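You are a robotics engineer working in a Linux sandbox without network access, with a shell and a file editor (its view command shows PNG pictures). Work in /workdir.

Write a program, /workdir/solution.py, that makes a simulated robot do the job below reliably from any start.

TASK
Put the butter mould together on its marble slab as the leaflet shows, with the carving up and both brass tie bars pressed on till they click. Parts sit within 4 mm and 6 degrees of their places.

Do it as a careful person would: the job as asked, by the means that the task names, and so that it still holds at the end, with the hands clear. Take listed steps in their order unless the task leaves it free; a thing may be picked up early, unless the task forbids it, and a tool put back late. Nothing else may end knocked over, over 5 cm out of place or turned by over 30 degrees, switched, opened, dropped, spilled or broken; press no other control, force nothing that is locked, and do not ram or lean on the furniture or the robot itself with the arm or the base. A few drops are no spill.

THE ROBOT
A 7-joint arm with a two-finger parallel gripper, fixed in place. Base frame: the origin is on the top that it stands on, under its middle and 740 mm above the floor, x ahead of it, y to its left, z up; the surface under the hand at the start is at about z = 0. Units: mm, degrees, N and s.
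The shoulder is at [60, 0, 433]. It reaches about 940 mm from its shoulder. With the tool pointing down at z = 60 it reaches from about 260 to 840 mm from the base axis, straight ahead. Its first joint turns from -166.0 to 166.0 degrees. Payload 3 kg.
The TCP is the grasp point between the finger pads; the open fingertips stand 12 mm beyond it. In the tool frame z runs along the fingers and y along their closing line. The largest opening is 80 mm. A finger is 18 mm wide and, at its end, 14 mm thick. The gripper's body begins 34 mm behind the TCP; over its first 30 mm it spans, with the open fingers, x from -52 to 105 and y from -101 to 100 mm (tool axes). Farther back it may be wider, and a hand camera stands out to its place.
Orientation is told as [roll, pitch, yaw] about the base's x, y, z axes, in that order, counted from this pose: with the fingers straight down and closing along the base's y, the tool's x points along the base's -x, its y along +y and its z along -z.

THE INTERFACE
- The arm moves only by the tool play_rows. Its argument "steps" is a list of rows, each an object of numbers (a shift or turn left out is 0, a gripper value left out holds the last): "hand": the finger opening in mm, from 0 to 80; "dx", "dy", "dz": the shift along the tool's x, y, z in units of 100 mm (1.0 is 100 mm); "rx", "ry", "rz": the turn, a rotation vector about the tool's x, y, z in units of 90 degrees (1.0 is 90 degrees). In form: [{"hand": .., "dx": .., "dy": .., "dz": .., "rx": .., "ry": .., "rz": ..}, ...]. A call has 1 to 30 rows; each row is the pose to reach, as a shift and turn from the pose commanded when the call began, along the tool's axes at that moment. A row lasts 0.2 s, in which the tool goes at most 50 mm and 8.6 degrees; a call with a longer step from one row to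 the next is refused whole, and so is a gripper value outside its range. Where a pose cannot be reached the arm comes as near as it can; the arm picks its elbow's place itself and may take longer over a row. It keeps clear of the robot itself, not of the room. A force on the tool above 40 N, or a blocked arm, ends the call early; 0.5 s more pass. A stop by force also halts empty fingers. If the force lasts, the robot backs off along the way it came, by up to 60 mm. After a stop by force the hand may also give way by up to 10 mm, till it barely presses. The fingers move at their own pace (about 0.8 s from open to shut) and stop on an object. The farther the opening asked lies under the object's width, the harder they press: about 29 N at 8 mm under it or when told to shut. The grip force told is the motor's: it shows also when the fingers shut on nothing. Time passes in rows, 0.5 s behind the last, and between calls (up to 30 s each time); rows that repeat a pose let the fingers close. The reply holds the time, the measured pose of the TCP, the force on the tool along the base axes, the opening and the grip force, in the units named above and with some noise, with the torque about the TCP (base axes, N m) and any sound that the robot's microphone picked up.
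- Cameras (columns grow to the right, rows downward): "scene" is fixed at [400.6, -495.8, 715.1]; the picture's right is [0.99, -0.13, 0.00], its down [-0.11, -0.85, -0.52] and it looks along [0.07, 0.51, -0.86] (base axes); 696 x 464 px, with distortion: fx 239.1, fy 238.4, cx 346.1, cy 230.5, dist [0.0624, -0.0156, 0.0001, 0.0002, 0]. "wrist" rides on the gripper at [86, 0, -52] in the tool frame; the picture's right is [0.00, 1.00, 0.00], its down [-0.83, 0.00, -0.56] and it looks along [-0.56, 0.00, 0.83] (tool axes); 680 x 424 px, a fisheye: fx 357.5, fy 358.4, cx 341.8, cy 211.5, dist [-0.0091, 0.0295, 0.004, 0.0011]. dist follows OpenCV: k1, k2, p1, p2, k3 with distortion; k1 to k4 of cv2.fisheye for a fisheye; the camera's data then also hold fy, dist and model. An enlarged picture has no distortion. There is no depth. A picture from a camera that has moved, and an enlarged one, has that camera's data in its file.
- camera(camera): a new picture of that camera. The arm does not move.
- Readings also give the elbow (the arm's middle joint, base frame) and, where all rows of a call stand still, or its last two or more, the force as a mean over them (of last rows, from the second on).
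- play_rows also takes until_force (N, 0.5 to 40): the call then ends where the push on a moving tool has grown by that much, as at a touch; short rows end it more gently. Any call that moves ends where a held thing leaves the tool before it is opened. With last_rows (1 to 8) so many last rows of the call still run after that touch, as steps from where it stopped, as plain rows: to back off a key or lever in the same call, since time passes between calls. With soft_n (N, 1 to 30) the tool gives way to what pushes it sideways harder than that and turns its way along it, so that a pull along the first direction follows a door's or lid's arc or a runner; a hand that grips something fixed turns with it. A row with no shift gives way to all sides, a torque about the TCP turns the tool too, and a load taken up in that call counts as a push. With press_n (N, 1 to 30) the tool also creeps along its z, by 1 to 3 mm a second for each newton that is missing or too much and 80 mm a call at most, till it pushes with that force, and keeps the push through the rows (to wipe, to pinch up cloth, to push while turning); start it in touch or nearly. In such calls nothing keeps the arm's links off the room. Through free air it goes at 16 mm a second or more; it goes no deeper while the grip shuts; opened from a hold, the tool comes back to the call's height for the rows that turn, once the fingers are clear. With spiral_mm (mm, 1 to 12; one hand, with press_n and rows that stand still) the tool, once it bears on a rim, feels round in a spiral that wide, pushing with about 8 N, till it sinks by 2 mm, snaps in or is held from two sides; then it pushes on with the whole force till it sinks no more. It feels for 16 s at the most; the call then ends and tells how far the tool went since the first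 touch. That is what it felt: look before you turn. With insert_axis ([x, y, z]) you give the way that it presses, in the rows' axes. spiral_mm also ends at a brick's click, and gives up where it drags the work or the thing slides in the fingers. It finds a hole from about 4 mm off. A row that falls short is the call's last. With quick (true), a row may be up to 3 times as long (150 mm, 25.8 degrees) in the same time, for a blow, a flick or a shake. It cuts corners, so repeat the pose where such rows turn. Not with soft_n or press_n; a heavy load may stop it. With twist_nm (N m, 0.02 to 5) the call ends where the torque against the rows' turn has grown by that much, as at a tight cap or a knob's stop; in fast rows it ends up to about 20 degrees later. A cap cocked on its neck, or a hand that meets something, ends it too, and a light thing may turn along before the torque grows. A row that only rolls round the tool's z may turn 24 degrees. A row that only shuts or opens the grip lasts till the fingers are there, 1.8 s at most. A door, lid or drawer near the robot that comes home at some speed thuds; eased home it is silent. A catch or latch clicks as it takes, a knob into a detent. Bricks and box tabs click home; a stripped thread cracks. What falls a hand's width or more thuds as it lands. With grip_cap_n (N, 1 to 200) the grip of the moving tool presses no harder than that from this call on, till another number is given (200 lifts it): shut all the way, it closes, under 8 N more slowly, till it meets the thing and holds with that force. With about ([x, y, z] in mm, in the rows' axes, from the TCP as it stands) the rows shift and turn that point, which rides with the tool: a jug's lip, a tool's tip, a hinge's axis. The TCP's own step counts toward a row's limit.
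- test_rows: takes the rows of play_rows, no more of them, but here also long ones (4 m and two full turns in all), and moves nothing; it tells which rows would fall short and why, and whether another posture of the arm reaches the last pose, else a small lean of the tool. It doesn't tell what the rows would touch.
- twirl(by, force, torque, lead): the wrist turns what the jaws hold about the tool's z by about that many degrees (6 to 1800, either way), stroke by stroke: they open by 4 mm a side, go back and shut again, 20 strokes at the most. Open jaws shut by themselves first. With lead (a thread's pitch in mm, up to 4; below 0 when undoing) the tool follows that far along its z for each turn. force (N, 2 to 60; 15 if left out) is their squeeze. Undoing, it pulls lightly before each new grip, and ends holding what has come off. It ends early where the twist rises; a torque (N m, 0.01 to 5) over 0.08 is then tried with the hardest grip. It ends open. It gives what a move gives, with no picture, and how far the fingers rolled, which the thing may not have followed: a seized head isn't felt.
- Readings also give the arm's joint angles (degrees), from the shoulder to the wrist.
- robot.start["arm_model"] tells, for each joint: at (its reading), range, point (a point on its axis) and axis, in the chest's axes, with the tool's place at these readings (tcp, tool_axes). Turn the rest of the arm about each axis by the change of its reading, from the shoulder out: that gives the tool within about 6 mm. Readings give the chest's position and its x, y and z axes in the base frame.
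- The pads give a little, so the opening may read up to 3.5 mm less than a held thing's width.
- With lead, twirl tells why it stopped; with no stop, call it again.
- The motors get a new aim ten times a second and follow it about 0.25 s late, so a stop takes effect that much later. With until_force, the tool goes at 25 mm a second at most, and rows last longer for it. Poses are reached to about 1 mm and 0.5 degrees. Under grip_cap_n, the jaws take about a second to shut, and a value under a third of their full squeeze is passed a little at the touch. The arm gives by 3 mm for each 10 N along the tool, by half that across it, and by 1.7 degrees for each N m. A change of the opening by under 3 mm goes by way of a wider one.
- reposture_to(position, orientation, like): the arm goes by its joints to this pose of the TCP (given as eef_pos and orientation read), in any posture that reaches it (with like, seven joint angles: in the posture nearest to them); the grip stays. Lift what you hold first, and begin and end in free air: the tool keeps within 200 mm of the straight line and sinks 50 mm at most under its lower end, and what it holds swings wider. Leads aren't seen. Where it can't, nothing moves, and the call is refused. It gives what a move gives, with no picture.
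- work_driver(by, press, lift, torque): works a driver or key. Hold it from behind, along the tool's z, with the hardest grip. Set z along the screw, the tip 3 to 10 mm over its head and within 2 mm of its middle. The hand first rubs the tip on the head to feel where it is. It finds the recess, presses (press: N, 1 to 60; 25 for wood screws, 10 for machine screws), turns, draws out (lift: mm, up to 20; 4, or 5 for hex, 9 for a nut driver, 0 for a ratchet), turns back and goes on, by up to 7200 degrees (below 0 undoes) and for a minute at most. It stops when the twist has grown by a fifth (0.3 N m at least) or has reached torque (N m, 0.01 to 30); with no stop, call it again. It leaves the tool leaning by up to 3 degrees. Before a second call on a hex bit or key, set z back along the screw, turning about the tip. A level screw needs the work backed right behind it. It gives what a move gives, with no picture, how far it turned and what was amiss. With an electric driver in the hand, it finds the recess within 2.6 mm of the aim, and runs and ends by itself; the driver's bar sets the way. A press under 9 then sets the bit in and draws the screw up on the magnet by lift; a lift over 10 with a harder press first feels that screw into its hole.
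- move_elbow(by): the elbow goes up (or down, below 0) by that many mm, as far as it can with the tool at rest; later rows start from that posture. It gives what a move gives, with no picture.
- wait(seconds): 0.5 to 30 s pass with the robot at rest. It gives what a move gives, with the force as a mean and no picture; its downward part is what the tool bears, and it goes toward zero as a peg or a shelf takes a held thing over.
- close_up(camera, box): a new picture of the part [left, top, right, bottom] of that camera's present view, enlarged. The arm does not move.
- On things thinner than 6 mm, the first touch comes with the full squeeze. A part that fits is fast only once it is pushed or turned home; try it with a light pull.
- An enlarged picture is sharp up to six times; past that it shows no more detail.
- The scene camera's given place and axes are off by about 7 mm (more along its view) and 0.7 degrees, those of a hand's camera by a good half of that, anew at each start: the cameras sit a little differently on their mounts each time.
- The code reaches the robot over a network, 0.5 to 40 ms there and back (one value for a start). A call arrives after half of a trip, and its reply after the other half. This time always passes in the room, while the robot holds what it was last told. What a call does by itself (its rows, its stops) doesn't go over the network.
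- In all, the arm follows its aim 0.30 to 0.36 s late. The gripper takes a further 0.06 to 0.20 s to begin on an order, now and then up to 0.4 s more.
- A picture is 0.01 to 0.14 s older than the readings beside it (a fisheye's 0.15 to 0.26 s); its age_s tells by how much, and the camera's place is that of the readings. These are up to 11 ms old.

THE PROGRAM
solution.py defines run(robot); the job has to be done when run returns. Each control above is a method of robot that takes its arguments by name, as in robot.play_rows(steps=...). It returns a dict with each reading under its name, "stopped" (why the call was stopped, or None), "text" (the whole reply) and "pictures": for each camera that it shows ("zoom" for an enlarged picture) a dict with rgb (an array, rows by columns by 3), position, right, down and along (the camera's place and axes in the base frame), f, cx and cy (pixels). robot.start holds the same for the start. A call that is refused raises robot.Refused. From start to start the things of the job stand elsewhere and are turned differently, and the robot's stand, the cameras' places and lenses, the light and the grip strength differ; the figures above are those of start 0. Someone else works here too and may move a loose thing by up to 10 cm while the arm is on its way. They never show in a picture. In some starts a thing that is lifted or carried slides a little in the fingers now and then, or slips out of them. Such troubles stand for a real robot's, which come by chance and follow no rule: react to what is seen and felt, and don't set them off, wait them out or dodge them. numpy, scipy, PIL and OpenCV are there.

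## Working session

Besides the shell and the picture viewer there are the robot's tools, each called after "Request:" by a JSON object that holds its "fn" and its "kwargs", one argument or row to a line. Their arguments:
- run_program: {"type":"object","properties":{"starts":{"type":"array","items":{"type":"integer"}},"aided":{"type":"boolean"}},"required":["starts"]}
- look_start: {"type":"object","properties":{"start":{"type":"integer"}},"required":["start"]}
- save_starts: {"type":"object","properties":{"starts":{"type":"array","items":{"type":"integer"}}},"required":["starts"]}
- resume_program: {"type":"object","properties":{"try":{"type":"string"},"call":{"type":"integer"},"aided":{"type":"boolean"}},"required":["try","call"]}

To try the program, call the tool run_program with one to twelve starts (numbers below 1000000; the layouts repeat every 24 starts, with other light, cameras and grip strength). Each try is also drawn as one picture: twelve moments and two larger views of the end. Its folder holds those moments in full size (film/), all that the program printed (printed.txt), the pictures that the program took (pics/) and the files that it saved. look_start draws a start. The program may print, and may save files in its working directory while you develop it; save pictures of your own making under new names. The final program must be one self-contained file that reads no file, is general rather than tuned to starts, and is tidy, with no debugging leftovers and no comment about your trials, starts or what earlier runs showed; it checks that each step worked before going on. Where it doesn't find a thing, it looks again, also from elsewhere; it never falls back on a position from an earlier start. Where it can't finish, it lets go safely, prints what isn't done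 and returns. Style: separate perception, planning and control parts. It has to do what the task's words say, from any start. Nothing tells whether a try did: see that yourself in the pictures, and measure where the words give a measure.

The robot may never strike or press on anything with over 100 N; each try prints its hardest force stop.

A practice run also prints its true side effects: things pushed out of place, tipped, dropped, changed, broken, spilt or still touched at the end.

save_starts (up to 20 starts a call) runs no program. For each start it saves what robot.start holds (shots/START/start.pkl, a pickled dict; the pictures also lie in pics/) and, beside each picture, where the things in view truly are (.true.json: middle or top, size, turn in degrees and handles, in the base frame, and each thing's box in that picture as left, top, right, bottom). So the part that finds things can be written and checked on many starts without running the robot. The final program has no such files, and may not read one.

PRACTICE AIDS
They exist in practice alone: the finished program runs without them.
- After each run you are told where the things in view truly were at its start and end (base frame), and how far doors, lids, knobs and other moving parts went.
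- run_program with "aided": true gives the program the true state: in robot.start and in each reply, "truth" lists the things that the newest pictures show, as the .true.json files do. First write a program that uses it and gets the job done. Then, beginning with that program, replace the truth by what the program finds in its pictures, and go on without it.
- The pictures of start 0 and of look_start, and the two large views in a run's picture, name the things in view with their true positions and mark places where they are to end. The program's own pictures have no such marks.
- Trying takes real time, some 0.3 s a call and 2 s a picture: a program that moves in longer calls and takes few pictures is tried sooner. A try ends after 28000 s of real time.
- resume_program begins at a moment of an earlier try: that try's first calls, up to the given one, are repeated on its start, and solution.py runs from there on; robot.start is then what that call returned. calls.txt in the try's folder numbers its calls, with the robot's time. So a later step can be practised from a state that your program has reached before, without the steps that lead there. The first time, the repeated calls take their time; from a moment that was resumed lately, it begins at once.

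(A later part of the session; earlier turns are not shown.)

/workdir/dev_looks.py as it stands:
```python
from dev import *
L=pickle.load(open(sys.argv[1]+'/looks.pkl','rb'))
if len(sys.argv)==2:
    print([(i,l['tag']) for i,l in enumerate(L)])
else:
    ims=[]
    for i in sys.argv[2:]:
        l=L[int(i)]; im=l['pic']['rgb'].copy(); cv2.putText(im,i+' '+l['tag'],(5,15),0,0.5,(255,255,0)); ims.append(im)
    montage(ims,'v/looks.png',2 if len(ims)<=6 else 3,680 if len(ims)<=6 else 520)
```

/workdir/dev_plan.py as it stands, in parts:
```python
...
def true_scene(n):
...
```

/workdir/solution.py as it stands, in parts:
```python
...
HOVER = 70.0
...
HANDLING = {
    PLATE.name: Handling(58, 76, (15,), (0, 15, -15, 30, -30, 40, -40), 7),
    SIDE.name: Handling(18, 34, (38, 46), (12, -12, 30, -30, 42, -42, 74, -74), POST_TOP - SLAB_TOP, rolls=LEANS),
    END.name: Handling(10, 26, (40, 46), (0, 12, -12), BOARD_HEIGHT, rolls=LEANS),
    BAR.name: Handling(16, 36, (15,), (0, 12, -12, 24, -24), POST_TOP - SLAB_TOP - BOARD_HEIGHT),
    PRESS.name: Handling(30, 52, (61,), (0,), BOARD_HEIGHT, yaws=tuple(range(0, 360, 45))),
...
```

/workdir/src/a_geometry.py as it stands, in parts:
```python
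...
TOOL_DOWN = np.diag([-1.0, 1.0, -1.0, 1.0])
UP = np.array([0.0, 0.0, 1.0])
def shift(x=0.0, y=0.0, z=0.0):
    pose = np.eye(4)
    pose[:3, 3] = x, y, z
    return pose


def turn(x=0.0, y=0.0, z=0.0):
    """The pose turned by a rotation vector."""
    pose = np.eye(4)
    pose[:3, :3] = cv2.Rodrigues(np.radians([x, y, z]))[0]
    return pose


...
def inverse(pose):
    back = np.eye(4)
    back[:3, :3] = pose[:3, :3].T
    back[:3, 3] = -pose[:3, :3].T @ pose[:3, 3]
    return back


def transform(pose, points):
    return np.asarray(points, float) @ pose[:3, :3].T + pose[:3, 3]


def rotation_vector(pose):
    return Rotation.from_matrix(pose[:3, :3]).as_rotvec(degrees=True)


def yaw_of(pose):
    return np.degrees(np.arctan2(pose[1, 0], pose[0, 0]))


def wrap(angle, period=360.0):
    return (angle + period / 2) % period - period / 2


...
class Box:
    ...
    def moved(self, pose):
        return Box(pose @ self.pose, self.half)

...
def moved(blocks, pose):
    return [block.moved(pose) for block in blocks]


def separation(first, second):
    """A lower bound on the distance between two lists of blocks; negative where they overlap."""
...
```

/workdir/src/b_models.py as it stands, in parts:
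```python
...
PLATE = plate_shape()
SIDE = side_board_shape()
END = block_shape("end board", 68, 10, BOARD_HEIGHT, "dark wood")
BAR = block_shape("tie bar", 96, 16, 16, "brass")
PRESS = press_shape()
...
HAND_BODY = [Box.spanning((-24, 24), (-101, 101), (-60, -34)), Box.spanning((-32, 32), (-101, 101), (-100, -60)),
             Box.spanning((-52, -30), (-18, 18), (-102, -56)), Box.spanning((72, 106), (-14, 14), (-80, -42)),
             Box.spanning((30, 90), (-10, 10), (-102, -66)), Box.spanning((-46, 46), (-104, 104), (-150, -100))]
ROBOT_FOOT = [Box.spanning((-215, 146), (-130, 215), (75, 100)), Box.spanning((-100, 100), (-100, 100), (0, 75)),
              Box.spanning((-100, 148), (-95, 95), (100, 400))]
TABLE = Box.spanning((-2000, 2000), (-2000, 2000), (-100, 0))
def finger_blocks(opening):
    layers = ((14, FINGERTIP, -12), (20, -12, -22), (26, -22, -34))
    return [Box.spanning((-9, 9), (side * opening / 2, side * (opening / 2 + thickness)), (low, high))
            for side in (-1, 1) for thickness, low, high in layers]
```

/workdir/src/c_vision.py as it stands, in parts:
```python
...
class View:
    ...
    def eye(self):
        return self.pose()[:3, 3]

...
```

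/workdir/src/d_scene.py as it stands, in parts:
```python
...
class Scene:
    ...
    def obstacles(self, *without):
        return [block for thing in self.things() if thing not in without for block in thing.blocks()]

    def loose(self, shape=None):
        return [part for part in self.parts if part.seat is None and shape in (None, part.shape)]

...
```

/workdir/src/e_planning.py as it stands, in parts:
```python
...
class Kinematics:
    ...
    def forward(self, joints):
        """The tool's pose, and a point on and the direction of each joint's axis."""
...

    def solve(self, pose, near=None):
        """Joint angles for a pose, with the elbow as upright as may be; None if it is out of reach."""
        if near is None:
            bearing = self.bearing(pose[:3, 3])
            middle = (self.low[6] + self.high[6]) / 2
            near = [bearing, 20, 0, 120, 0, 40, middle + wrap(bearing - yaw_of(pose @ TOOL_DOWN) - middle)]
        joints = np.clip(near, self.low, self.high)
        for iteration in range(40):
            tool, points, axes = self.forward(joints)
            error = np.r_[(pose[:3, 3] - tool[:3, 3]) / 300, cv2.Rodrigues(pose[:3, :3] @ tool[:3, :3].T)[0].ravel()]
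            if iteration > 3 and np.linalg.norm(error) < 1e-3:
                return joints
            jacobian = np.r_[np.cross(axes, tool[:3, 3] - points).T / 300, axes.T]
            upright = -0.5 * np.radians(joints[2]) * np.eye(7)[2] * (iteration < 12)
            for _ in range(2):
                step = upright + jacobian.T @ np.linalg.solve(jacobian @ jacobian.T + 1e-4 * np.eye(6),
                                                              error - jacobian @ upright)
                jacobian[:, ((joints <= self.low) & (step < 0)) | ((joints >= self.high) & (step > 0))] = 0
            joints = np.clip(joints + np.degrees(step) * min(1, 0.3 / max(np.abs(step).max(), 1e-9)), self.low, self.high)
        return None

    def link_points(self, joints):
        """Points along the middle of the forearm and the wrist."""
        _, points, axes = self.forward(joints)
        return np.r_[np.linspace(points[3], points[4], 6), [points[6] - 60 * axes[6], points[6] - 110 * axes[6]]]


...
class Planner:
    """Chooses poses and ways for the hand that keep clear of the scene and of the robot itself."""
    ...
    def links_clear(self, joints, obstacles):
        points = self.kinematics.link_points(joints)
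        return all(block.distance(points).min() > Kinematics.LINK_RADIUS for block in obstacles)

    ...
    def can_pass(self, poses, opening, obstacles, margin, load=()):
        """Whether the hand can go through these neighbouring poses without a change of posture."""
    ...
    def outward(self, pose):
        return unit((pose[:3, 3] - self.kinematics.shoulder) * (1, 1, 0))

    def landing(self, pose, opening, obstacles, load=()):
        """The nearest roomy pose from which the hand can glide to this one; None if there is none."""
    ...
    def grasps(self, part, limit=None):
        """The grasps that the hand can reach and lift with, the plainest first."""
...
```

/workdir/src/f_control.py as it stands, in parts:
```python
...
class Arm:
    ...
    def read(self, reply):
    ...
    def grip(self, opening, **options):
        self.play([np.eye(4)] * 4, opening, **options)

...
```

View /workdir/v/maps.png

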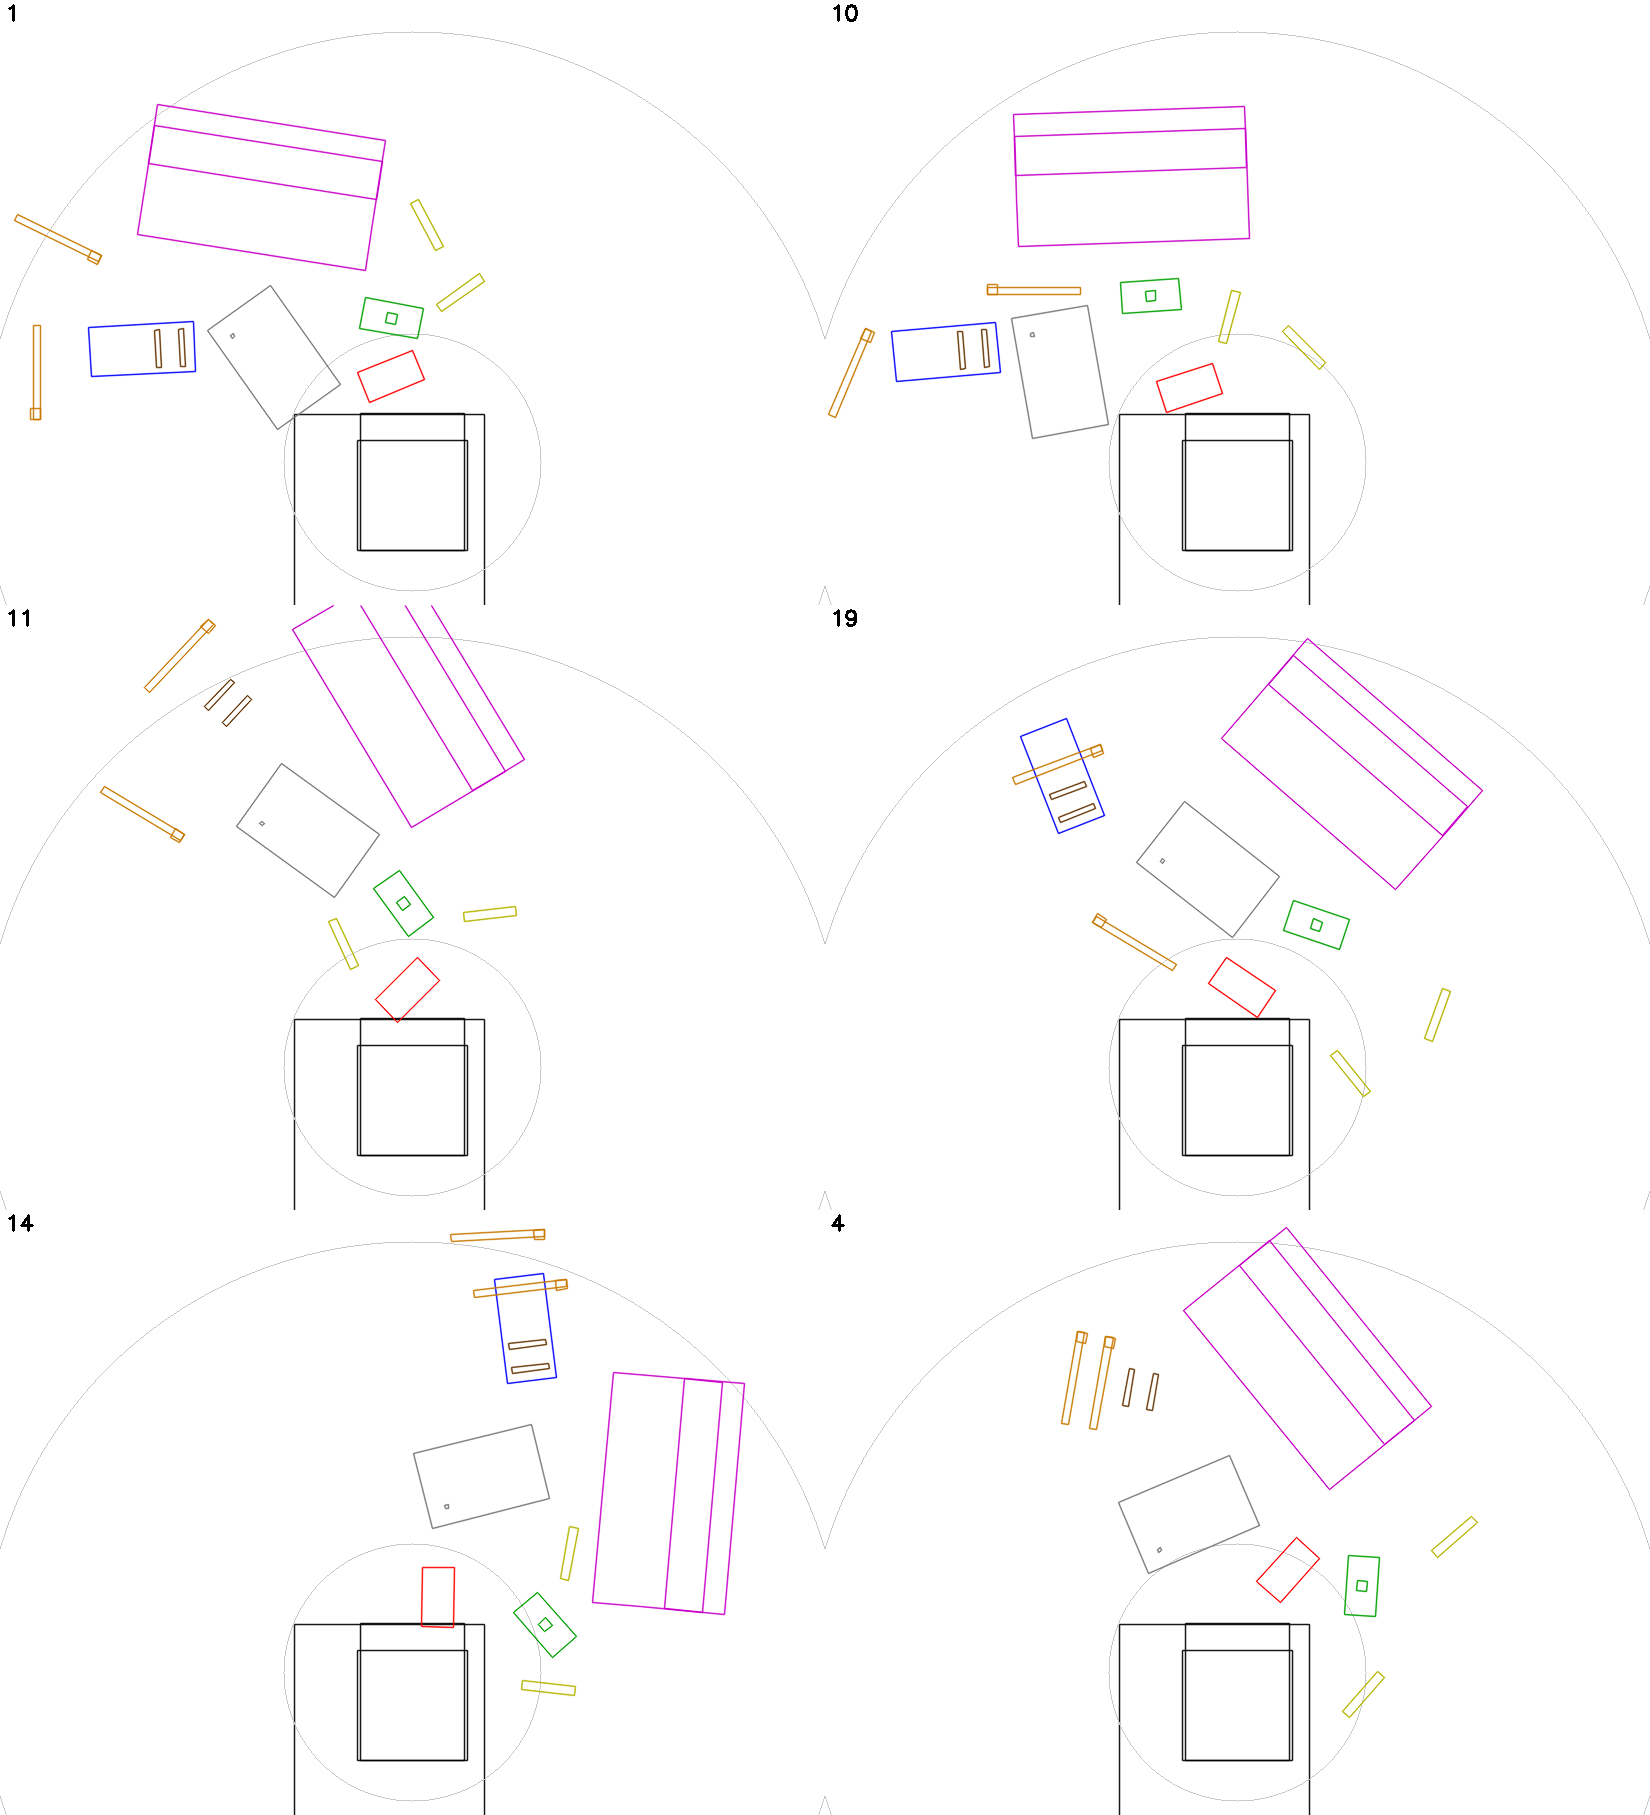

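```bash
cd /workdir; cat > dev_why.py <<'EOF'
from dev_plan import *
st=pickle.load(open('shots/9/start.pkl','rb')); K=Kinematics(st)
print(st['arm_model']['range'], K.low, K.high)
def why(P,pose,opening,ob,load=(),near=None):
    fingers, body = moved(finger_blocks(opening), pose), moved(HAND_BODY, pose)
    q=K.solve(pose,near)
    return 'body/ob %.0f body/foot %.0f body/table %.0f fing %.0f'%(separation(body,ob),separation(body,ROBOT_FOOT),separation(body,[TABLE]),separation(fingers+moved(load,pose),ob+ROBOT_FOOT))+' q %s'%(None if q is None else q.round())+('' if q is None else ' links %s'%P.links_clear(q,ob))
for n,shape in ((1,END),(4,SIDE),(20,SIDE),(20,END)):
    sc=true_scene(n); P=Planner(K,sc); H=HANDLING[shape]
    print('L',n,shape.name,sc.slab.pose[:2,3],yaw_of(sc.slab.pose))
    seats=sorted(H.seats,key=lambda s:np.linalg.norm((sc.slab.pose@s)[:2,3]-(60,0)))[:2 if shape is END else 1]
    for s in seats:
        for yaw in ((0,) if shape is END else (0,180)):
          for h in (0,H.entry+10,H.entry+45):
            pose=shift(z=h)@sc.slab.pose@s@shift(0,0,H.heights[-1])@turn(z=yaw)@TOOL_DOWN
            print('  ',yaw,h,pose[:3,3],why(P,pose,H.width+10,sc.obstacles()))
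for n,shape in ((4,PLATE),(7,PLATE),(9,BAR),(10,BAR),(13,BAR),(22,BAR),(17,SIDE),(14,BAR)):
    sc=true_scene(n); P=Planner(K,sc); H=HANDLING[shape]
    for part in sc.loose(shape):
        g=next(P.grasps(part),None)
        print('L',n,shape.name,part.pose[:2,3],yaw_of(part.pose),None if g is None else (g.grip[:3,3],rotation_vector(g.grip@TOOL_DOWN)))
        if g is None: continue
        pose=shift(z=HOVER)@g.pick
        if P.landing(pose,H.width,sc.obstacles(part),moved(shape.blocks,inverse(g.grip))) is None:
            for out in (0,50,110,200):
                print('    ',out,why(P,shift(*(out*P.outward(pose)))@pose,H.width,sc.obstacles(part),moved(shape.blocks,inverse(g.grip))))
EOF
python dev_why.py
```

```text
[[-164.0, 164.0], [-99.0, 99.0], [-164.0, 164.0], [6.0, 174.0], [-164.0, 164.0], [-33.0, 179.0], [-209.0, 119.0]] [-160.  -96. -160.   36. -160.  -29. -203.] [160.  96. 160. 173. 160. 175. 113.]
L 1 end board [250. 252.] -145.0
   0 0 [200.85 217.59  76.  ] body/ob 25 body/foot 10 body/table 110 fing 20 q [ 57.  28.  -0. 171.  -0. -20. 112.] links True
   0 62.0 [200.85 217.59 138.  ] body/ob 87 body/foot 25 body/table 172 fing 30 q [ 56.  10.  17. 173.  58.  -3.  70.] links True
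   0 97.0 [200.85 217.59 173.  ] body/ob 122 body/foot 25 body/table 207 fing 61 q [-11. -21.  91. 173.  74.  22.  63.] links True
   0 0 [200.85 217.59  76.  ] body/ob 25 body/foot 10 body/table 110 fing 20 q [ 57.  28.  -0. 171.  -0. -20. -68.] links True
   0 62.0 [200.85 217.59 138.  ] body/ob 87 body/foot 25 body/table 172 fing 30 q [  56.   10.   17.  172.   59.   -3. -111.] links True
   0 97.0 [200.85 217.59 173.  ] body/ob 122 body/foot 25 body/table 207 fing 61 q [ -10.  -21.   91.  173.   74.   22. -117.] links True
L 4 side board [347.  88.] -67.0
   0 0 [311.1   72.76  72.  ] body/ob 29 body/foot 49 body/table 106 fing 36 q [ 16.  29.  -0. 171.  -0. -20.  83.] links True
   0 71.0 [311.1   72.76 143.  ] body/ob 92 body/foot 49 body/table 177 fing 63 q [ 26.   8.   6. 173.  57.  -1.  42.] links True
   0 106.0 [311.1   72.76 178.  ] body/ob 127 body/foot 49 body/table 212 fing 81 q [-49. -24.  89. 173.  73.  25.  35.] links True
   180 0 [311.1   72.76  72.  ] body/ob 29 body/foot 49 body/table 106 fing 36 q [ 16.  29.  -0. 171.  -0. -20. -97.] links True
   180 71.0 [311.1   72.76 143.  ] body/ob 92 body/foot 49 body/table 177 fing 63 q [  26.    8.    7.  173.   57.   -1. -137.] links True
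   180 106.0 [311.1   72.76 178.  ] body/ob 127 body/foot 49 body/table 212 fing 81 q [ -49.  -24.   89.  173.   73.   25. -145.] links True
L 20 side board [310.  43.] 135.0
   0 0 [282.42  15.42  72.  ] body/ob 29 body/foot 28 body/table 106 fing 36 q None
   0 71.0 [282.42  15.42 143.  ] body/ob 92 body/foot 28 body/table 177 fing 63 q None
   0 106.0 [282.42  15.42 178.  ] body/ob 127 body/foot 28 body/table 212 fing 81 q None
   180 0 [282.42  15.42  72.  ] body/ob 29 body/foot 28 body/table 106 fing 36 q None
   180 71.0 [282.42  15.42 143.  ] body/ob 92 body/foot 28 body/table 177 fing 63 q [-12.   8.  -7. 172. -93.  -1. -61.] links True
   180 106.0 [282.42  15.42 178.  ] body/ob 127 body/foot 28 body/table 212 fing 81 q None
L 20 end board [310.  43.] 135.0
   0 0 [267.57  85.43  76.  ] body/ob 25 body/foot 32 body/table 110 fing 27 q None
   0 62.0 [267.57  85.43 138.  ] body/ob 87 body/foot 32 body/table 172 fing 41 q None
   0 97.0 [267.57  85.43 173.  ] body/ob 122 body/foot 32 body/table 207 fing 76 q None
   0 0 [267.57  85.43  76.  ] body/ob 25 body/foot 32 body/table 110 fing 27 q None
   0 62.0 [267.57  85.43 138.  ] body/ob 87 body/foot 32 body/table 172 fing 41 q [  35.   11.    9.  169.  100.   -2. -101.] links True
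   0 97.0 [267.57  85.43 173.  ] body/ob 122 body/foot 32 body/table 207 fing 76 q None
L 4 carved plate [245. -92.] -42.0 (array([ 0.  ,  0.  , 16.56]), array([ 0., 10.,  0.]))
L 7 carved plate [252.  30.] -116.00000000000001 (array([-15.  ,   0.  ,  16.56]), array([-15.69,   0.  , 179.32]))
     0 body/ob 72 body/foot 5 body/table 116 fing 54 q [ 54.  31. -43. 173. -53. -17.   1.] links True
     50 body/ob 48 body/foot 54 body/table 116 fing 46 q [ 39.  24. -26. 170. -27.  -6. -23.] links True
     110 body/ob 31 body/foot 112 body/table 116 fing 27 q [ 28.  24. -16. 161. -26.   3. -25.] links True
     200 body/ob 31 body/foot 200 body/table 116 fing -15 q [ 21.  28.  -8. 146. -17.  13. -33.] links True
L 9 tie bar [ 231. -188.] -127.00000000000001 (array([-24.  ,   0.  ,  16.56]), array([-15.69,   0.  , 179.32]))
     0 body/ob 52 body/foot 18 body/table 116 fing 54 q [ -2.  30. -33. 173. -18. -19. -67.] links True
     50 body/ob 50 body/foot 52 body/table 116 fing 38 q [ -6.  29. -33. 165. -29. -11. -61.] links True
     110 body/ob 16 body/foot 111 body/table 116 fing -4 q [-17.  28. -24. 156. -30.  -3. -62.] links True
     200 body/ob -6 body/foot 198 body/table 116 fing 31 q [-28.  31. -13. 141. -22.   8. -71.] links True
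L 9 tie bar [  89. -252.] 129.0 (array([-12.,   0.,  15.]), array([  0.,   0., 180.]))
L 10 tie bar [324.  15.] 165.0 (array([ 0.,  0., 15.]), array([  0.,   0., 180.]))
L 10 tie bar [ 269. -121.] 44.0 (array([ 0.  ,  0.  , 16.56]), array([ 0., 10.,  0.]))
     0 body/ob 100 body/foot 29 body/table 116 fing 83 q [  9.  29. -36. 172. -31. -14. -38.] links True
     50 body/ob 100 body/foot 72 body/table 116 fing 105 q [ -0.  26. -29. 165. -33.  -6. -38.] links True
     110 body/ob 103 body/foot 124 body/table 116 fing 121 q [-11.  26. -19. 156. -29.   3. -43.] links True
     200 body/ob 121 body/foot 202 body/table 116 fing 161 q [-19.  30. -10. 141. -21.  13. -52.] links True
L 13 tie bar [ 251. -137.] 56.0 (array([24.  ,  0.  , 16.56]), array([ 0., 10.,  0.]))
     0 body/ob 95 body/foot 15 body/table 116 fing 62 q [ 16.  32. -41. 173. -35. -19. -44.] links True
     50 body/ob 84 body/foot 58 body/table 116 fing 54 q [  6.  28. -33. 167. -29. -10. -51.] links True
     110 body/ob 76 body/foot 115 body/table 116 fing 54 q [ -6.  27. -24. 157. -32.  -1. -52.] links True
     200 body/ob 89 body/foot 190 body/table 116 fing 85 q [-16.  30. -13. 143. -23.   9. -61.] links True
L 13 tie bar [ 352. -144.] 68.0 (array([ 0.,  0., 15.]), array([0., 0., 0.]))
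L 22 tie bar [ 199. -181.] -103.00000000000001 (array([ 0.  ,  0.  , 16.56]), array([ 15.69,  -0.  , 179.32]))
     0 body/ob 60 body/foot 26 body/table 110 fing 38 q [ -83.   25.   30.  173.   31.  -10. -162.] links True
     50 body/ob 84 body/foot 51 body/table 110 fing 54 q [ -74.   23.   21.  166.   27.   -2. -157.] links True
     110 body/ob 69 body/foot 95 body/table 110 fing 54 q [ -65.   24.   13.  157.   23.    6. -153.] links True
     200 body/ob -12 body/foot 159 body/table 110 fing 71 q [ -60.   29.    7.  142.   16.   16. -146.] links True
L 22 tie bar [ 177. -264.] -52.0 (array([ 0.,  0., 15.]), array([0., 0., 0.]))
L 17 side board [123. 740.] 168.0 (array([-12.,   0.,  38.]), array([0., 0., 0.]))
L 17 side board [154. 522.] -100.0 (array([12.,  0., 38.]), array([  0.,   0., 180.]))
L 14 tie bar [ 275. -285.] 170.0 None
L 14 tie bar [  31. -247.] 83.0 (array([-24.  ,   0.  ,  16.56]), array([-15.69,   0.  , 179.32]))
```

```bash
cd /workdir; python - <<'EOF'
import re
s=open('src/e_planning.py').read()
old=s[s.index('    def solve(self, pose, near=None):'):s.index('    def link_points')]
new='''    def solve(self, pose, near=None):
        """Joint angles for a pose, with the elbow upright; None if it is out of reach."""
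        if near is None:
            bearing = self.bearing(pose[:3, 3])
            middle = (self.low[6] + self.high[6]) / 2
            near = [bearing, 20, 0, 120, 0, 40, middle + wrap(bearing - yaw_of(pose @ TOOL_DOWN) - middle)]
        joints = np.clip(near, self.low, self.high) * (1, 1, 0, 1, 1, 1, 1)
        for _ in range(25):
            tool, points, axes = self.forward(joints)
            error = np.r_[(pose[:3, 3] - tool[:3, 3]) / 300, cv2.Rodrigues(pose[:3, :3] @ tool[:3, :3].T)[0].ravel()]
            if np.linalg.norm(error) < 1e-3:
                return joints
            jacobian = np.r_[np.cross(axes, tool[:3, 3] - points).T / 300, axes.T] * (1, 1, 0, 1, 1, 1, 1)
            step = jacobian.T @ np.linalg.solve(jacobian @ jacobian.T + 1e-4 * np.eye(6), error)
            step *= min(1, 0.4 / max(np.abs(step).max(), 1e-9))
            joints = np.clip(joints + np.degrees(step), self.low, self.high)
        return None

'''
s=s.replace(old,new)
open('src/e_planning.py','w').write(s)
EOF
cat > dev_touch.py <<'EOF'
from dev_plan import *
K=Kinematics(pickle.load(open('shots/9/start.pkl','rb')))
for n in (1,10,11,19,20,21):
    sc=true_scene(n); P=Planner(K,sc); part=sc.loose(PLATE)[0]; ob=sc.obstacles(part); res=[]
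    for lean in (10,20,30,40):
        ok=[]
        for yaw in range(0,360,15):
            b=K.bearing(part.pose[:3,3])
            for sgn in (1,-1):
              for off in (0,20,-20):
                t=turn(z=b+yaw)@turn(y=sgn*lean)@TOOL_DOWN
                t[:3,3]=transform(part.pose,(off,0,16))+(12*np.cos(np.radians(lean))+9*np.sin(np.radians(lean)))*UP
                if P.can_pass([shift(z=30)@t,t],0,ob,2.0): ok.append((yaw*sgn,off))
        print(n,lean,ok)
EOF
python dev_touch.py
```

```text
1 10 []
1 20 []
1 30 [(-195, 0)]
1 40 [(0, -20)]
10 10 []
10 20 []
10 30 []
10 40 [(315, -20)]
11 10 []
11 20 []
11 30 [(-180, 0), (-195, 0), (-195, 20), (-210, -20)]
11 40 [(0, -20), (15, -20), (30, -20), (330, -20), (345, -20)]
19 10 []
19 20 [(-195, 20), (-210, -20)]
19 30 [(-180, 20)]
19 40 [(30, -20), (345, -20)]
20 10 [(45, 20), (-150, 20), (-165, 20), (-180, 20), (-195, 20), (-225, 0), (315, 20), (330, 20)]
20 20 [(45, 20), (60, 0), (60, 20), (-180, 0), (-180, 20), (-180, -20), (-195, 0), (-195, 20), (-210, 0), (-210, 20), (-210, -20), (-225, 0), (-225, -20), (315, 20), (330, 0), (330, 20)]
20 30 [(0, 20), (15, 20), (30, 0), (30, 20), (45, 0), (45, 20), (45, -20), (60, 0), (60, 20), (60, -20), (75, -20), (-135, 0), (-135, 20), (-150, 0), (-150, 20), (-165, 0), (-165, 20), (-165, -20), (-180, 0), (-180, 20), (-180, -20), (-195, 0), (-195, 20), (-195, -20), (-210, 0), (-210, 20), (-210, -20), (-225, 0), (-225, -20), (315, 0), (315, 20), (330, 0), (330, 20), (345, 0), (345, 20), (345, -20)]
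20 40 [(0, 0), (0, 20), (0, -20), (15, 0), (15, 20), (15, -20), (30, 0), (30, 20), (45, 0), (45, 20), (45, -20), (60, 0), (60, 20), (60, -20), (75, 0), (75, 20), (75, -20), (300, 20), (315, 0), (315, 20), (330, 0), (330, 20), (330, -20), (345, 0), (345, 20), (345, -20)]
21 10 [(0, 20), (45, -20), (105, -20), (120, 0), (120, 20), (120, -20), (135, 0), (135, 20), (135, -20), (150, 20), (-165, 20), (-180, 20), (-225, -20), (270, -20), (285, 0), (285, 20), (285, -20), (300, 0), (300, -20), (315, -20)]
21 20 [(45, -20), (-90, 0), (-90, 20), (-105, 20), (120, 0), (120, -20), (135, -20), (-135, 0), (-135, -20), (-150, 0), (-150, 20), (-150, -20), (-165, 20), (-225, -20), (270, 0), (270, 20), (270, -20), (285, 0), (285, 20), (285, -20), (300, 0), (300, -20), (315, -20), (330, -20), (345, 20)]
21 30 [(30, -20), (45, -20), (-90, 0), (-90, 20), (-105, 20), (-135, 0), (-135, -20), (-150, 0), (-150, 20), (270, 0), (270, 20), (270, -20), (285, 20), (300, 0), (300, 20), (315, 20), (315, -20), (330, 0), (330, 20)]
21 40 [(45, 0), (45, -20), (60, -20)]
```

```bash
cd /workdir; cat > dev_touch.py <<'EOF'
from dev_plan import *
K=Kinematics(pickle.load(open('shots/9/start.pkl','rb')))
for n in (1,10,11,19,20,21):
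    sc=true_scene(n); P=Planner(K,sc); part=sc.loose(PLATE)[0]; 
    ob=sc.obstacles(part,*sc.loose(PRESS)); res=[]
    for lean in (10,20,30,40):
        ok=[]
        for yaw in range(0,360,15):
            b=K.bearing(part.pose[:3,3])
            for sgn in (1,-1):
              for off in (0,):
                t=turn(z=b+yaw)@turn(y=sgn*lean)@TOOL_DOWN
                t[:3,3]=transform(part.pose,(off,0,16))+(12*np.cos(np.radians(lean))+9*np.sin(np.radians(lean)))*UP
                if P.can_pass([shift(z=30)@t,t],0,ob,2.0): ok.append((yaw*sgn))
        print(n,lean,ok)
    ok=[]
    for off,yaw,pitch in itertools.product((0,20,-20,38,-38),(0,180),range(-50,51,10)):
        pick=part.pose@shift(off,0,15+9*abs(np.sin(np.radians(pitch))))@turn(z=yaw)@turn(y=pitch)@TOOL_DOWN
        if P.can_pass([shift(z=30)@pick,pick],76,ob,2.0): ok.append((off,yaw,pitch))
    print(n,'grasps',ok)
EOF
python dev_touch.py
```

```text
1 10 []
1 20 []
1 30 [-180, -195]
1 40 [0, 15, 315, 330, 345]
1 grasps []
10 10 []
10 20 []
10 30 []
10 40 []
10 grasps []
11 10 []
11 20 []
11 30 [-180, -195]
11 40 []
11 grasps [(-20, 180, 50), (-38, 180, 30), (-38, 180, 40), (-38, 180, 50)]
19 10 []
19 20 []
19 30 []
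19 40 []
19 grasps []
20 10 [-225]
20 20 [60, -180, -195, -210, -225, 330]
20 30 [30, 45, 60, -135, -150, -165, -180, -195, -210, -225, 315, 330, 345]
20 40 [0, 15, 30, 45, 60, 75, 315, 330, 345]
20 grasps [(0, 0, 50), (20, 0, 20), (20, 0, 30), (20, 0, 40), (20, 0, 50), (38, 0, 10), (38, 0, 20), (38, 0, 30), (38, 0, 40), (38, 0, 50)]
21 10 [0, 15, 30, -105, 120, 135, -180, -195, -210, 285, 300]
21 20 [0, 15, 30, -90, -105, 120, -120, -135, -150, -165, -180, -195, -210, 270, 285, 300, 345]
21 30 [0, 15, 30, -90, -105, -120, -135, -150, -165, -180, 270, 285, 300, 315, 330, 345]
21 40 [0, 15, 45, 270, 285, 300, 315, 330, 345]
21 grasps [(0, 0, -10), (0, 0, 0), (0, 180, 0), (0, 180, 10), (0, 180, 20), (0, 180, 30), (20, 0, -20), (20, 180, 20), (20, 180, 30), (-20, 0, -10), (-20, 0, 0), (-20, 180, 0), (-20, 180, 10), (-20, 180, 20), (38, 180, 40), (-38, 0, -10), (-38, 0, 0), (-38, 180, 0), (-38, 180, 10)]
```

```bash
cd /workdir; ls runs/013_start9/pics | head -5; ls runs/013_start9/pics | wc -l; sed -n 1,12p runs/013_start9/calls.txt | cut -c1-200; tail -3 runs/013_start9/calls.txt | cut -c1-200; grep -n "snap" -B3 -A6 runs/013_start9/printed.txt | cut -c1-260 | head -50; python dev_looks.py runs/013_start9
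```

```text
000_scene.json
000_scene.png
000_wrist.json
000_wrist.png
006_wrist.json
114
1 1.1 s play_rows
2 3.1 s reposture_to
3 4.9 s reposture_to
4 5.9 s wait
5 5.9 s camera
6 8.2 s reposture_to
7 9.2 s wait
8 9.2 s camera
9 11.1 s reposture_to
10 13.4 s reposture_to
11 14.5 s wait
12 14.5 s camera
343 495.4 s wait
344 495.4 s camera
345 497.2 s play_rows
160-  0 [-0.1 -0.2  8.9  0.3 -0.1 -0. ] pos [453.8 173.4  99.3] F [ 0.6  0.1 -1.7] op 15.7  
161-  -3 [-0.2 -0.2  6.8 -0.2  0.  -0. ] pos [453.8 173.5  97.3] F [-1.4  0.6 -0.4] op 15.7  
162-  -6 [-0.9  0.6  3.9 -0.2  0.  -0. ] pos [453.9 174.6  94.4] F [ 0.8  0.8 -2.2] op 15.7 stopped in row 3: the force on 
163: push [-0.7  0.7  0.7 -0.3  0.1 -0. ] pos [454.2 174.5  91.2] F [-4.4  3.7 10.3] op 15.7  heard: snap
164- push [-0.7  0.7  0.7 -0.3  0.  -0. ] pos [454.2 174.5  91.2] F [-8.7 -2.1 22.1] op 15.7  
165- push [-0.7  0.7 -0.8 -0.2 -0.1 -0. ] pos [454.1 174.5  89.6] F [0.1 0.1 0.6] op 15.7 stopped in row 4: the force on stops so far: 1, the hardest at 47 N
166-rest [-0.7  0.7 -0.8 -0.2 -0.1 -0. ] pos [454.1 174.5  89.6] F [-0.5  0.3  0.4] op 15.7  stops so far: 1, the hardest at 47 N
167-open pos [454.  174.5  89.7] F [-0.   0.1 -0.1] op 25.7  stops so far: 1, the hardest at 47 N
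168-up pos [454.5 174.2 149.1] F [-0.9 -0.1 -0.2] op 25.7  stops so far: 1, the hardest at 47 N
169-press 76.9 pos [461.1 167.1 104.9] F [-0.5 -0.2  1. ] op 0.0 stopped in row 25: the force o stops so far: 1, the hardest at 47 N
[(0, 'survey'), (1, 'survey'), (2, 'survey'), (3, 'cal'), (4, 'cal'), (5, 'cal'), (6, 'cal'), (7, 'hover carved plate'), (8, 'held carved plate'), (9, 'over carved plate'), (10, 'above carved plate'), (11, 'in carved plate'), (12, 'after carved plate'), (13, 'hover side board'), (14, 'held side board'), (15, 'over side board'), (16, 'above side board'), (17, 'in side board'), (18, 'after side board'), (19, 'hover side board'), (20, 'held side board'), (21, 'over side board'), (22, 'above side board'), (23, 'in side board'), (24, 'after side board'), (25, 'hover end board'), (26, 'held end board'), (27, 'over end board'), (28, 'above end board'), (29, 'in end board'), (30, 'after end board'), (31, 'hover end board'), (32, 'held end board'), (33, 'over end board'), (34, 'above end board'), (35, 'in end board'), (36, 'after end board'), (37, 'hover tie bar'), (38, 'held tie bar'), (39, 'over tie bar'), (40, 'above tie bar'), (41, 'in tie bar'), (42, 'after tie bar'), (43, 'hover tie bar'), (44, 'held tie bar'), (45, 'over tie bar'), (46, 'above tie bar'), (47, 'in tie bar'), (48, 'after tie bar'), (49, 'hover butter press'), (50, 'held butter press'), (51, 'over butter press'), (52, 'above butter press'), (53, 'in butter press'), (54, 'after butter press')]
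```

```bash
cd /workdir; python dev_looks.py runs/013_start9 10 16 28 40 52 54; grep -n "stopped\|spiral" runs/013_start9/printed.txt | cut -c1-250 | head -30; sed -n '/===== end board/,/===== tie/p' runs/012_start9/printed.txt | cut -c1-200 | head -60
```

```text
19: push [-0.1  0.4  0.   0.1 -0.1  0.3] pos [407.1 116.2  39.5] F [ 0.6 -0.5 -1.1] op 57.6 stopped in row 4: the force on 
42: push [-0.5  0.3 -0.   0.1  0.1 -0.2] pos [389.2 152.3  61.8] F [ 1.1 -0.5 -1.1] op 17.7 stopped in row 13: the force o 
65: push [ 0.3 -0.1  0.6  0.1 -0.4  0.2] pos [442.1  94.4  62.3] F [ 1.8 -0.8  1. ] op 17.8 stopped in row 13: the force o 
112: push [ 0.6 -0.9  0.4  0.1 -0.3 -0.1] pos [449.9 156.6  64. ] F [-0.1  0.6  0.7] op 9.3 stopped in row 7: the force on 
162:  -6 [-0.9  0.6  3.9 -0.2  0.  -0. ] pos [453.9 174.6  94.4] F [ 0.8  0.8 -2.2] op 15.7 stopped in row 3: the force on 
165: push [-0.7  0.7 -0.8 -0.2 -0.1 -0. ] pos [454.1 174.5  89.6] F [0.1 0.1 0.6] op 15.7 stopped in row 4: the force on stops so far: 1, the hardest at 47 N
169:press 76.9 pos [461.1 167.1 104.9] F [-0.5 -0.2  1. ] op 0.0 stopped in row 25: the force o stops so far: 1, the hardest at 47 N
190: push [-0.2  0.6  2.8  0.2  0.4  0.1] pos [407.5 115.3 100.7] F [-0.3 -0.5  1.1] op 30.5 stopped in row 8: the force on stops so far: 1, the hardest at 47 N
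===== end board
grip [ 0.  0. 40.] [0. 0. 0.]
fit 0.5736428936869725 82 0.53021408064143 [-1.3  1.7] -1.0836673158505334
down [ 0.6  0.6 -0.1] pos [647.4 186.5  46.1] F [-0.6  0.3  0. ] op 25.5  joints allow a turn about the tool's z of: [110.0, -290.0]
grip [-0.4  0.3  0.1] pos [648.2 185.8  45.9] F [ 0.1 -0.  -0. ] op 9.4  joints allow a turn about the tool's z of: [110.0, -290.0]
lift pos [647.8 185.8 115.5] F [-0.8  0.3 -0.7] op 9.4  joints allow a turn about the tool's z of: [110.0, -290.0]
held 0.602736390762462 56 1.5040462629227462 [-6.9  0.   0.2] [-1.2  0.5  0.7]
carried pos [362.9  73.6 183.5] F [ 0.2 -0.3  0.5] op 9.4  
held 0.7929268317608434 56 1.3533045150867795 [-0.9  0.3 -0.7] [-0.5  0.3 -0.5]
slab 0.706728949446751 229 0.26692582185048375 [-1.1  0.2  0.5] [0. 0. 0.]
above [ 0.1  0.2 62.1  0.1 -0.2 -0. ] pos [364.1  74.  124.7] F [ 0.3 -0.3 -0.2] op 9.4  joints allow a turn about the tool's z of: [110.0, -320.0]
  6 [-0.4  0.  58.2  0.1  0.3 -0. ] pos [363.9  74.  120.8] F [-0.2 -0.4 -0.2] op 9.4  joints allow a turn about the tool's z of: [110.0, -330.0]
  3 [-0.4 -0.2 55.8  0.1  0.3 -0. ] pos [363.7  73.8 118.4] F [-0.6 -0.7 -0.2] op 9.4  joints allow a turn about the tool's z of: [110.0, -330.0]
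  0 [ 1.2  0.  52.5  0.1 -0.3 -0. ] pos [364.7  73.1 115.1] F [-0.7  0.   3.2] op 9.4  joints allow a turn about the tool's z of: [120.0, -330.0]
  -3 [ 1.1  0.1 52.5  0.1 -0.4 -0.2] pos [364.7  73.3 115.1] F [0.4 1.  0.2] op 9.4 stopped in row 3: the force on the tool changed by as much as was asked; the commanded pose now lies on the row's li
 push [ 1.1  0.  52.7  0.1 -0.   0.3] pos [364.8  73.  115.3] F [-1.  -0.6  0.5] op 9.4 stopped in row 4: the force on the tool changed by as much as was asked; the commanded pose now lies on the row'
rest [ 1.2  0.1 52.6  0.1 -0.2  0.3] pos [364.8  73.1 115.2] F [ 0.1 -0.2  0.7] op 9.4  
open pos [364.5  73.2 115.1] F [-0.2  0.   0. ] op 20.3  joints allow a turn about the tool's z of: [110.0, -330.0]
up pos [364.2  73.4 174.9] F [ 0.5 -0.5  0.5] op 20.3  joints allow a turn about the tool's z of: [60.0, -270.0]
[([364.0, 73.0, 84.0], -136.0, 37, [42.0, 125.0]), ([631.0, 144.0, 32.0], -114.0, 0, [6.0, 58.0])] [363.8  75.   22. ]
===== end board
grip [ 0.  0. 40.] [0. 0. 0.]
fit 0.5673812680614467 82 0.5267120856982205 [-0.3  1.7] -0.5362568539768802
down [0.5 0.  0.4] pos [629.3 146.   45.6] F [0.7 0.2 0. ] op 26.4  joints allow a turn about the tool's z of: [120.0, -290.0]
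grip [0.5 0.1 0.5] pos [629.3 146.1  45.5] F [ 0.1 -0.1 -0. ] op 9.6  joints allow a turn about the tool's z of: [120.0, -290.0]
lift pos [629.3 146.  116.3] F [ 0.5 -0.8  0.5] op 9.6  joints allow a turn about the tool's z of: [120.0, -290.0]
held 0.5855969394664482 58 1.4400153302827297 [-5.1  0.1  0.6] [-0.8 -3.4  0.4]
carried pos [450.9 157.4 183.7] F [-0.2  0.  -0.4] op 9.6  
held 0.7299257895375638 58 1.4138392600127774 [-0.2  0.3  0. ] [-0.4 -2.3 -0.6]
slab 0.6834260048133904 229 0.36151116627567625 [ 0.1 -0.5 -0.5] [0.  0.  0.1]
above [-0.   0.6 62.3 -0.2 -0.2 -0.2] pos [451.4 157.2 123.7] F [-0.2  0.   0.4] op 9.6  joints allow a turn about the tool's z of: [100.0, -320.0]
  6 [-0.  -0.  57.9  0.3 -0.3 -0.1] pos [450.7 156.6 119.3] F [-0.8 -0.3  0.7] op 9.6  joints allow a turn about the tool's z of: [100.0, -320.0]
  3 [ 0.6 -0.5 54.6 -0.1  0.1  0.3] pos [451.2 155.8 116. ] F [-0.6 -0.1 -0.3] op 9.6  joints allow a turn about the tool's z of: [100.0, -320.0]
  0 [ 0.5 -0.6 53.4 -0.2  0.   0.2] pos [451.  155.9 114.8] F [-1.4 -0.8  3.1] op 9.6  joints allow a turn about the tool's z of: [100.0, -320.0]
  -3 [ 0.3  0.3 48.1  0.3 -0.1 -0.2] pos [451.2 156.5 109.5] F [0.4 0.7 0.2] op 9.6  joints allow a turn about the tool's z of: [100.0, -330.0]
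  -6 [-0.   0.1 45.6  0.3 -0.1 -0.3] pos [450.9 156.6 107. ] F [-0.8  0.4 -0.7] op 9.6  joints allow a turn about the tool's z of: [100.0, -330.0]
 push [-0.5  0.1 25.5  0.3  0.  -0.3] pos [450.6 156.9  86.9] F [-1.4  1.2 -0.5] op 9.6  joints allow a turn about the tool's z of: [100.0, -330.0]
 push [-0.9  0.1  6.4  0.2 -0.1 -0.2] pos [450.3 157.3  67.8] F [-2.2  2.3  1.7] op 9.6  joints allow a turn about the tool's z of: [100.0, -330.0]
 push [-0.9  0.1  3.2  0.3 -0.3 -0.3] pos [450.2 157.3  64.6] F [-0.4  0.1  1.7] op 9.6 stopped in row 6: the force on the tool changed by as much as was asked; the commanded pose now lies on the row'
rest [-1.1  0.   3.3  0.3 -0.1 -0.2] pos [450.1 157.3  64.7] F [-1.8  1.7  1. ] op 9.6  
open pos [451.  156.6  64.7] F [-0.1  0.4 -0. ] op 19.3  joints allow a turn about the tool's z of: [100.0, -330.0]
up pos [450.3 156.3 124.3] F [ 0.5  0.3 -0.3] op 19.3  joints allow a turn about the tool's z of: [100.0, -320.0]
[([366.0, 72.0, 83.0], -136.0, 38, [41.0, 125.0]), ([451.0, 157.0, 50.0], -136.0, 0, [24.0, 76.0])] [450.5 157.8  22. ]
===== tie bar
```

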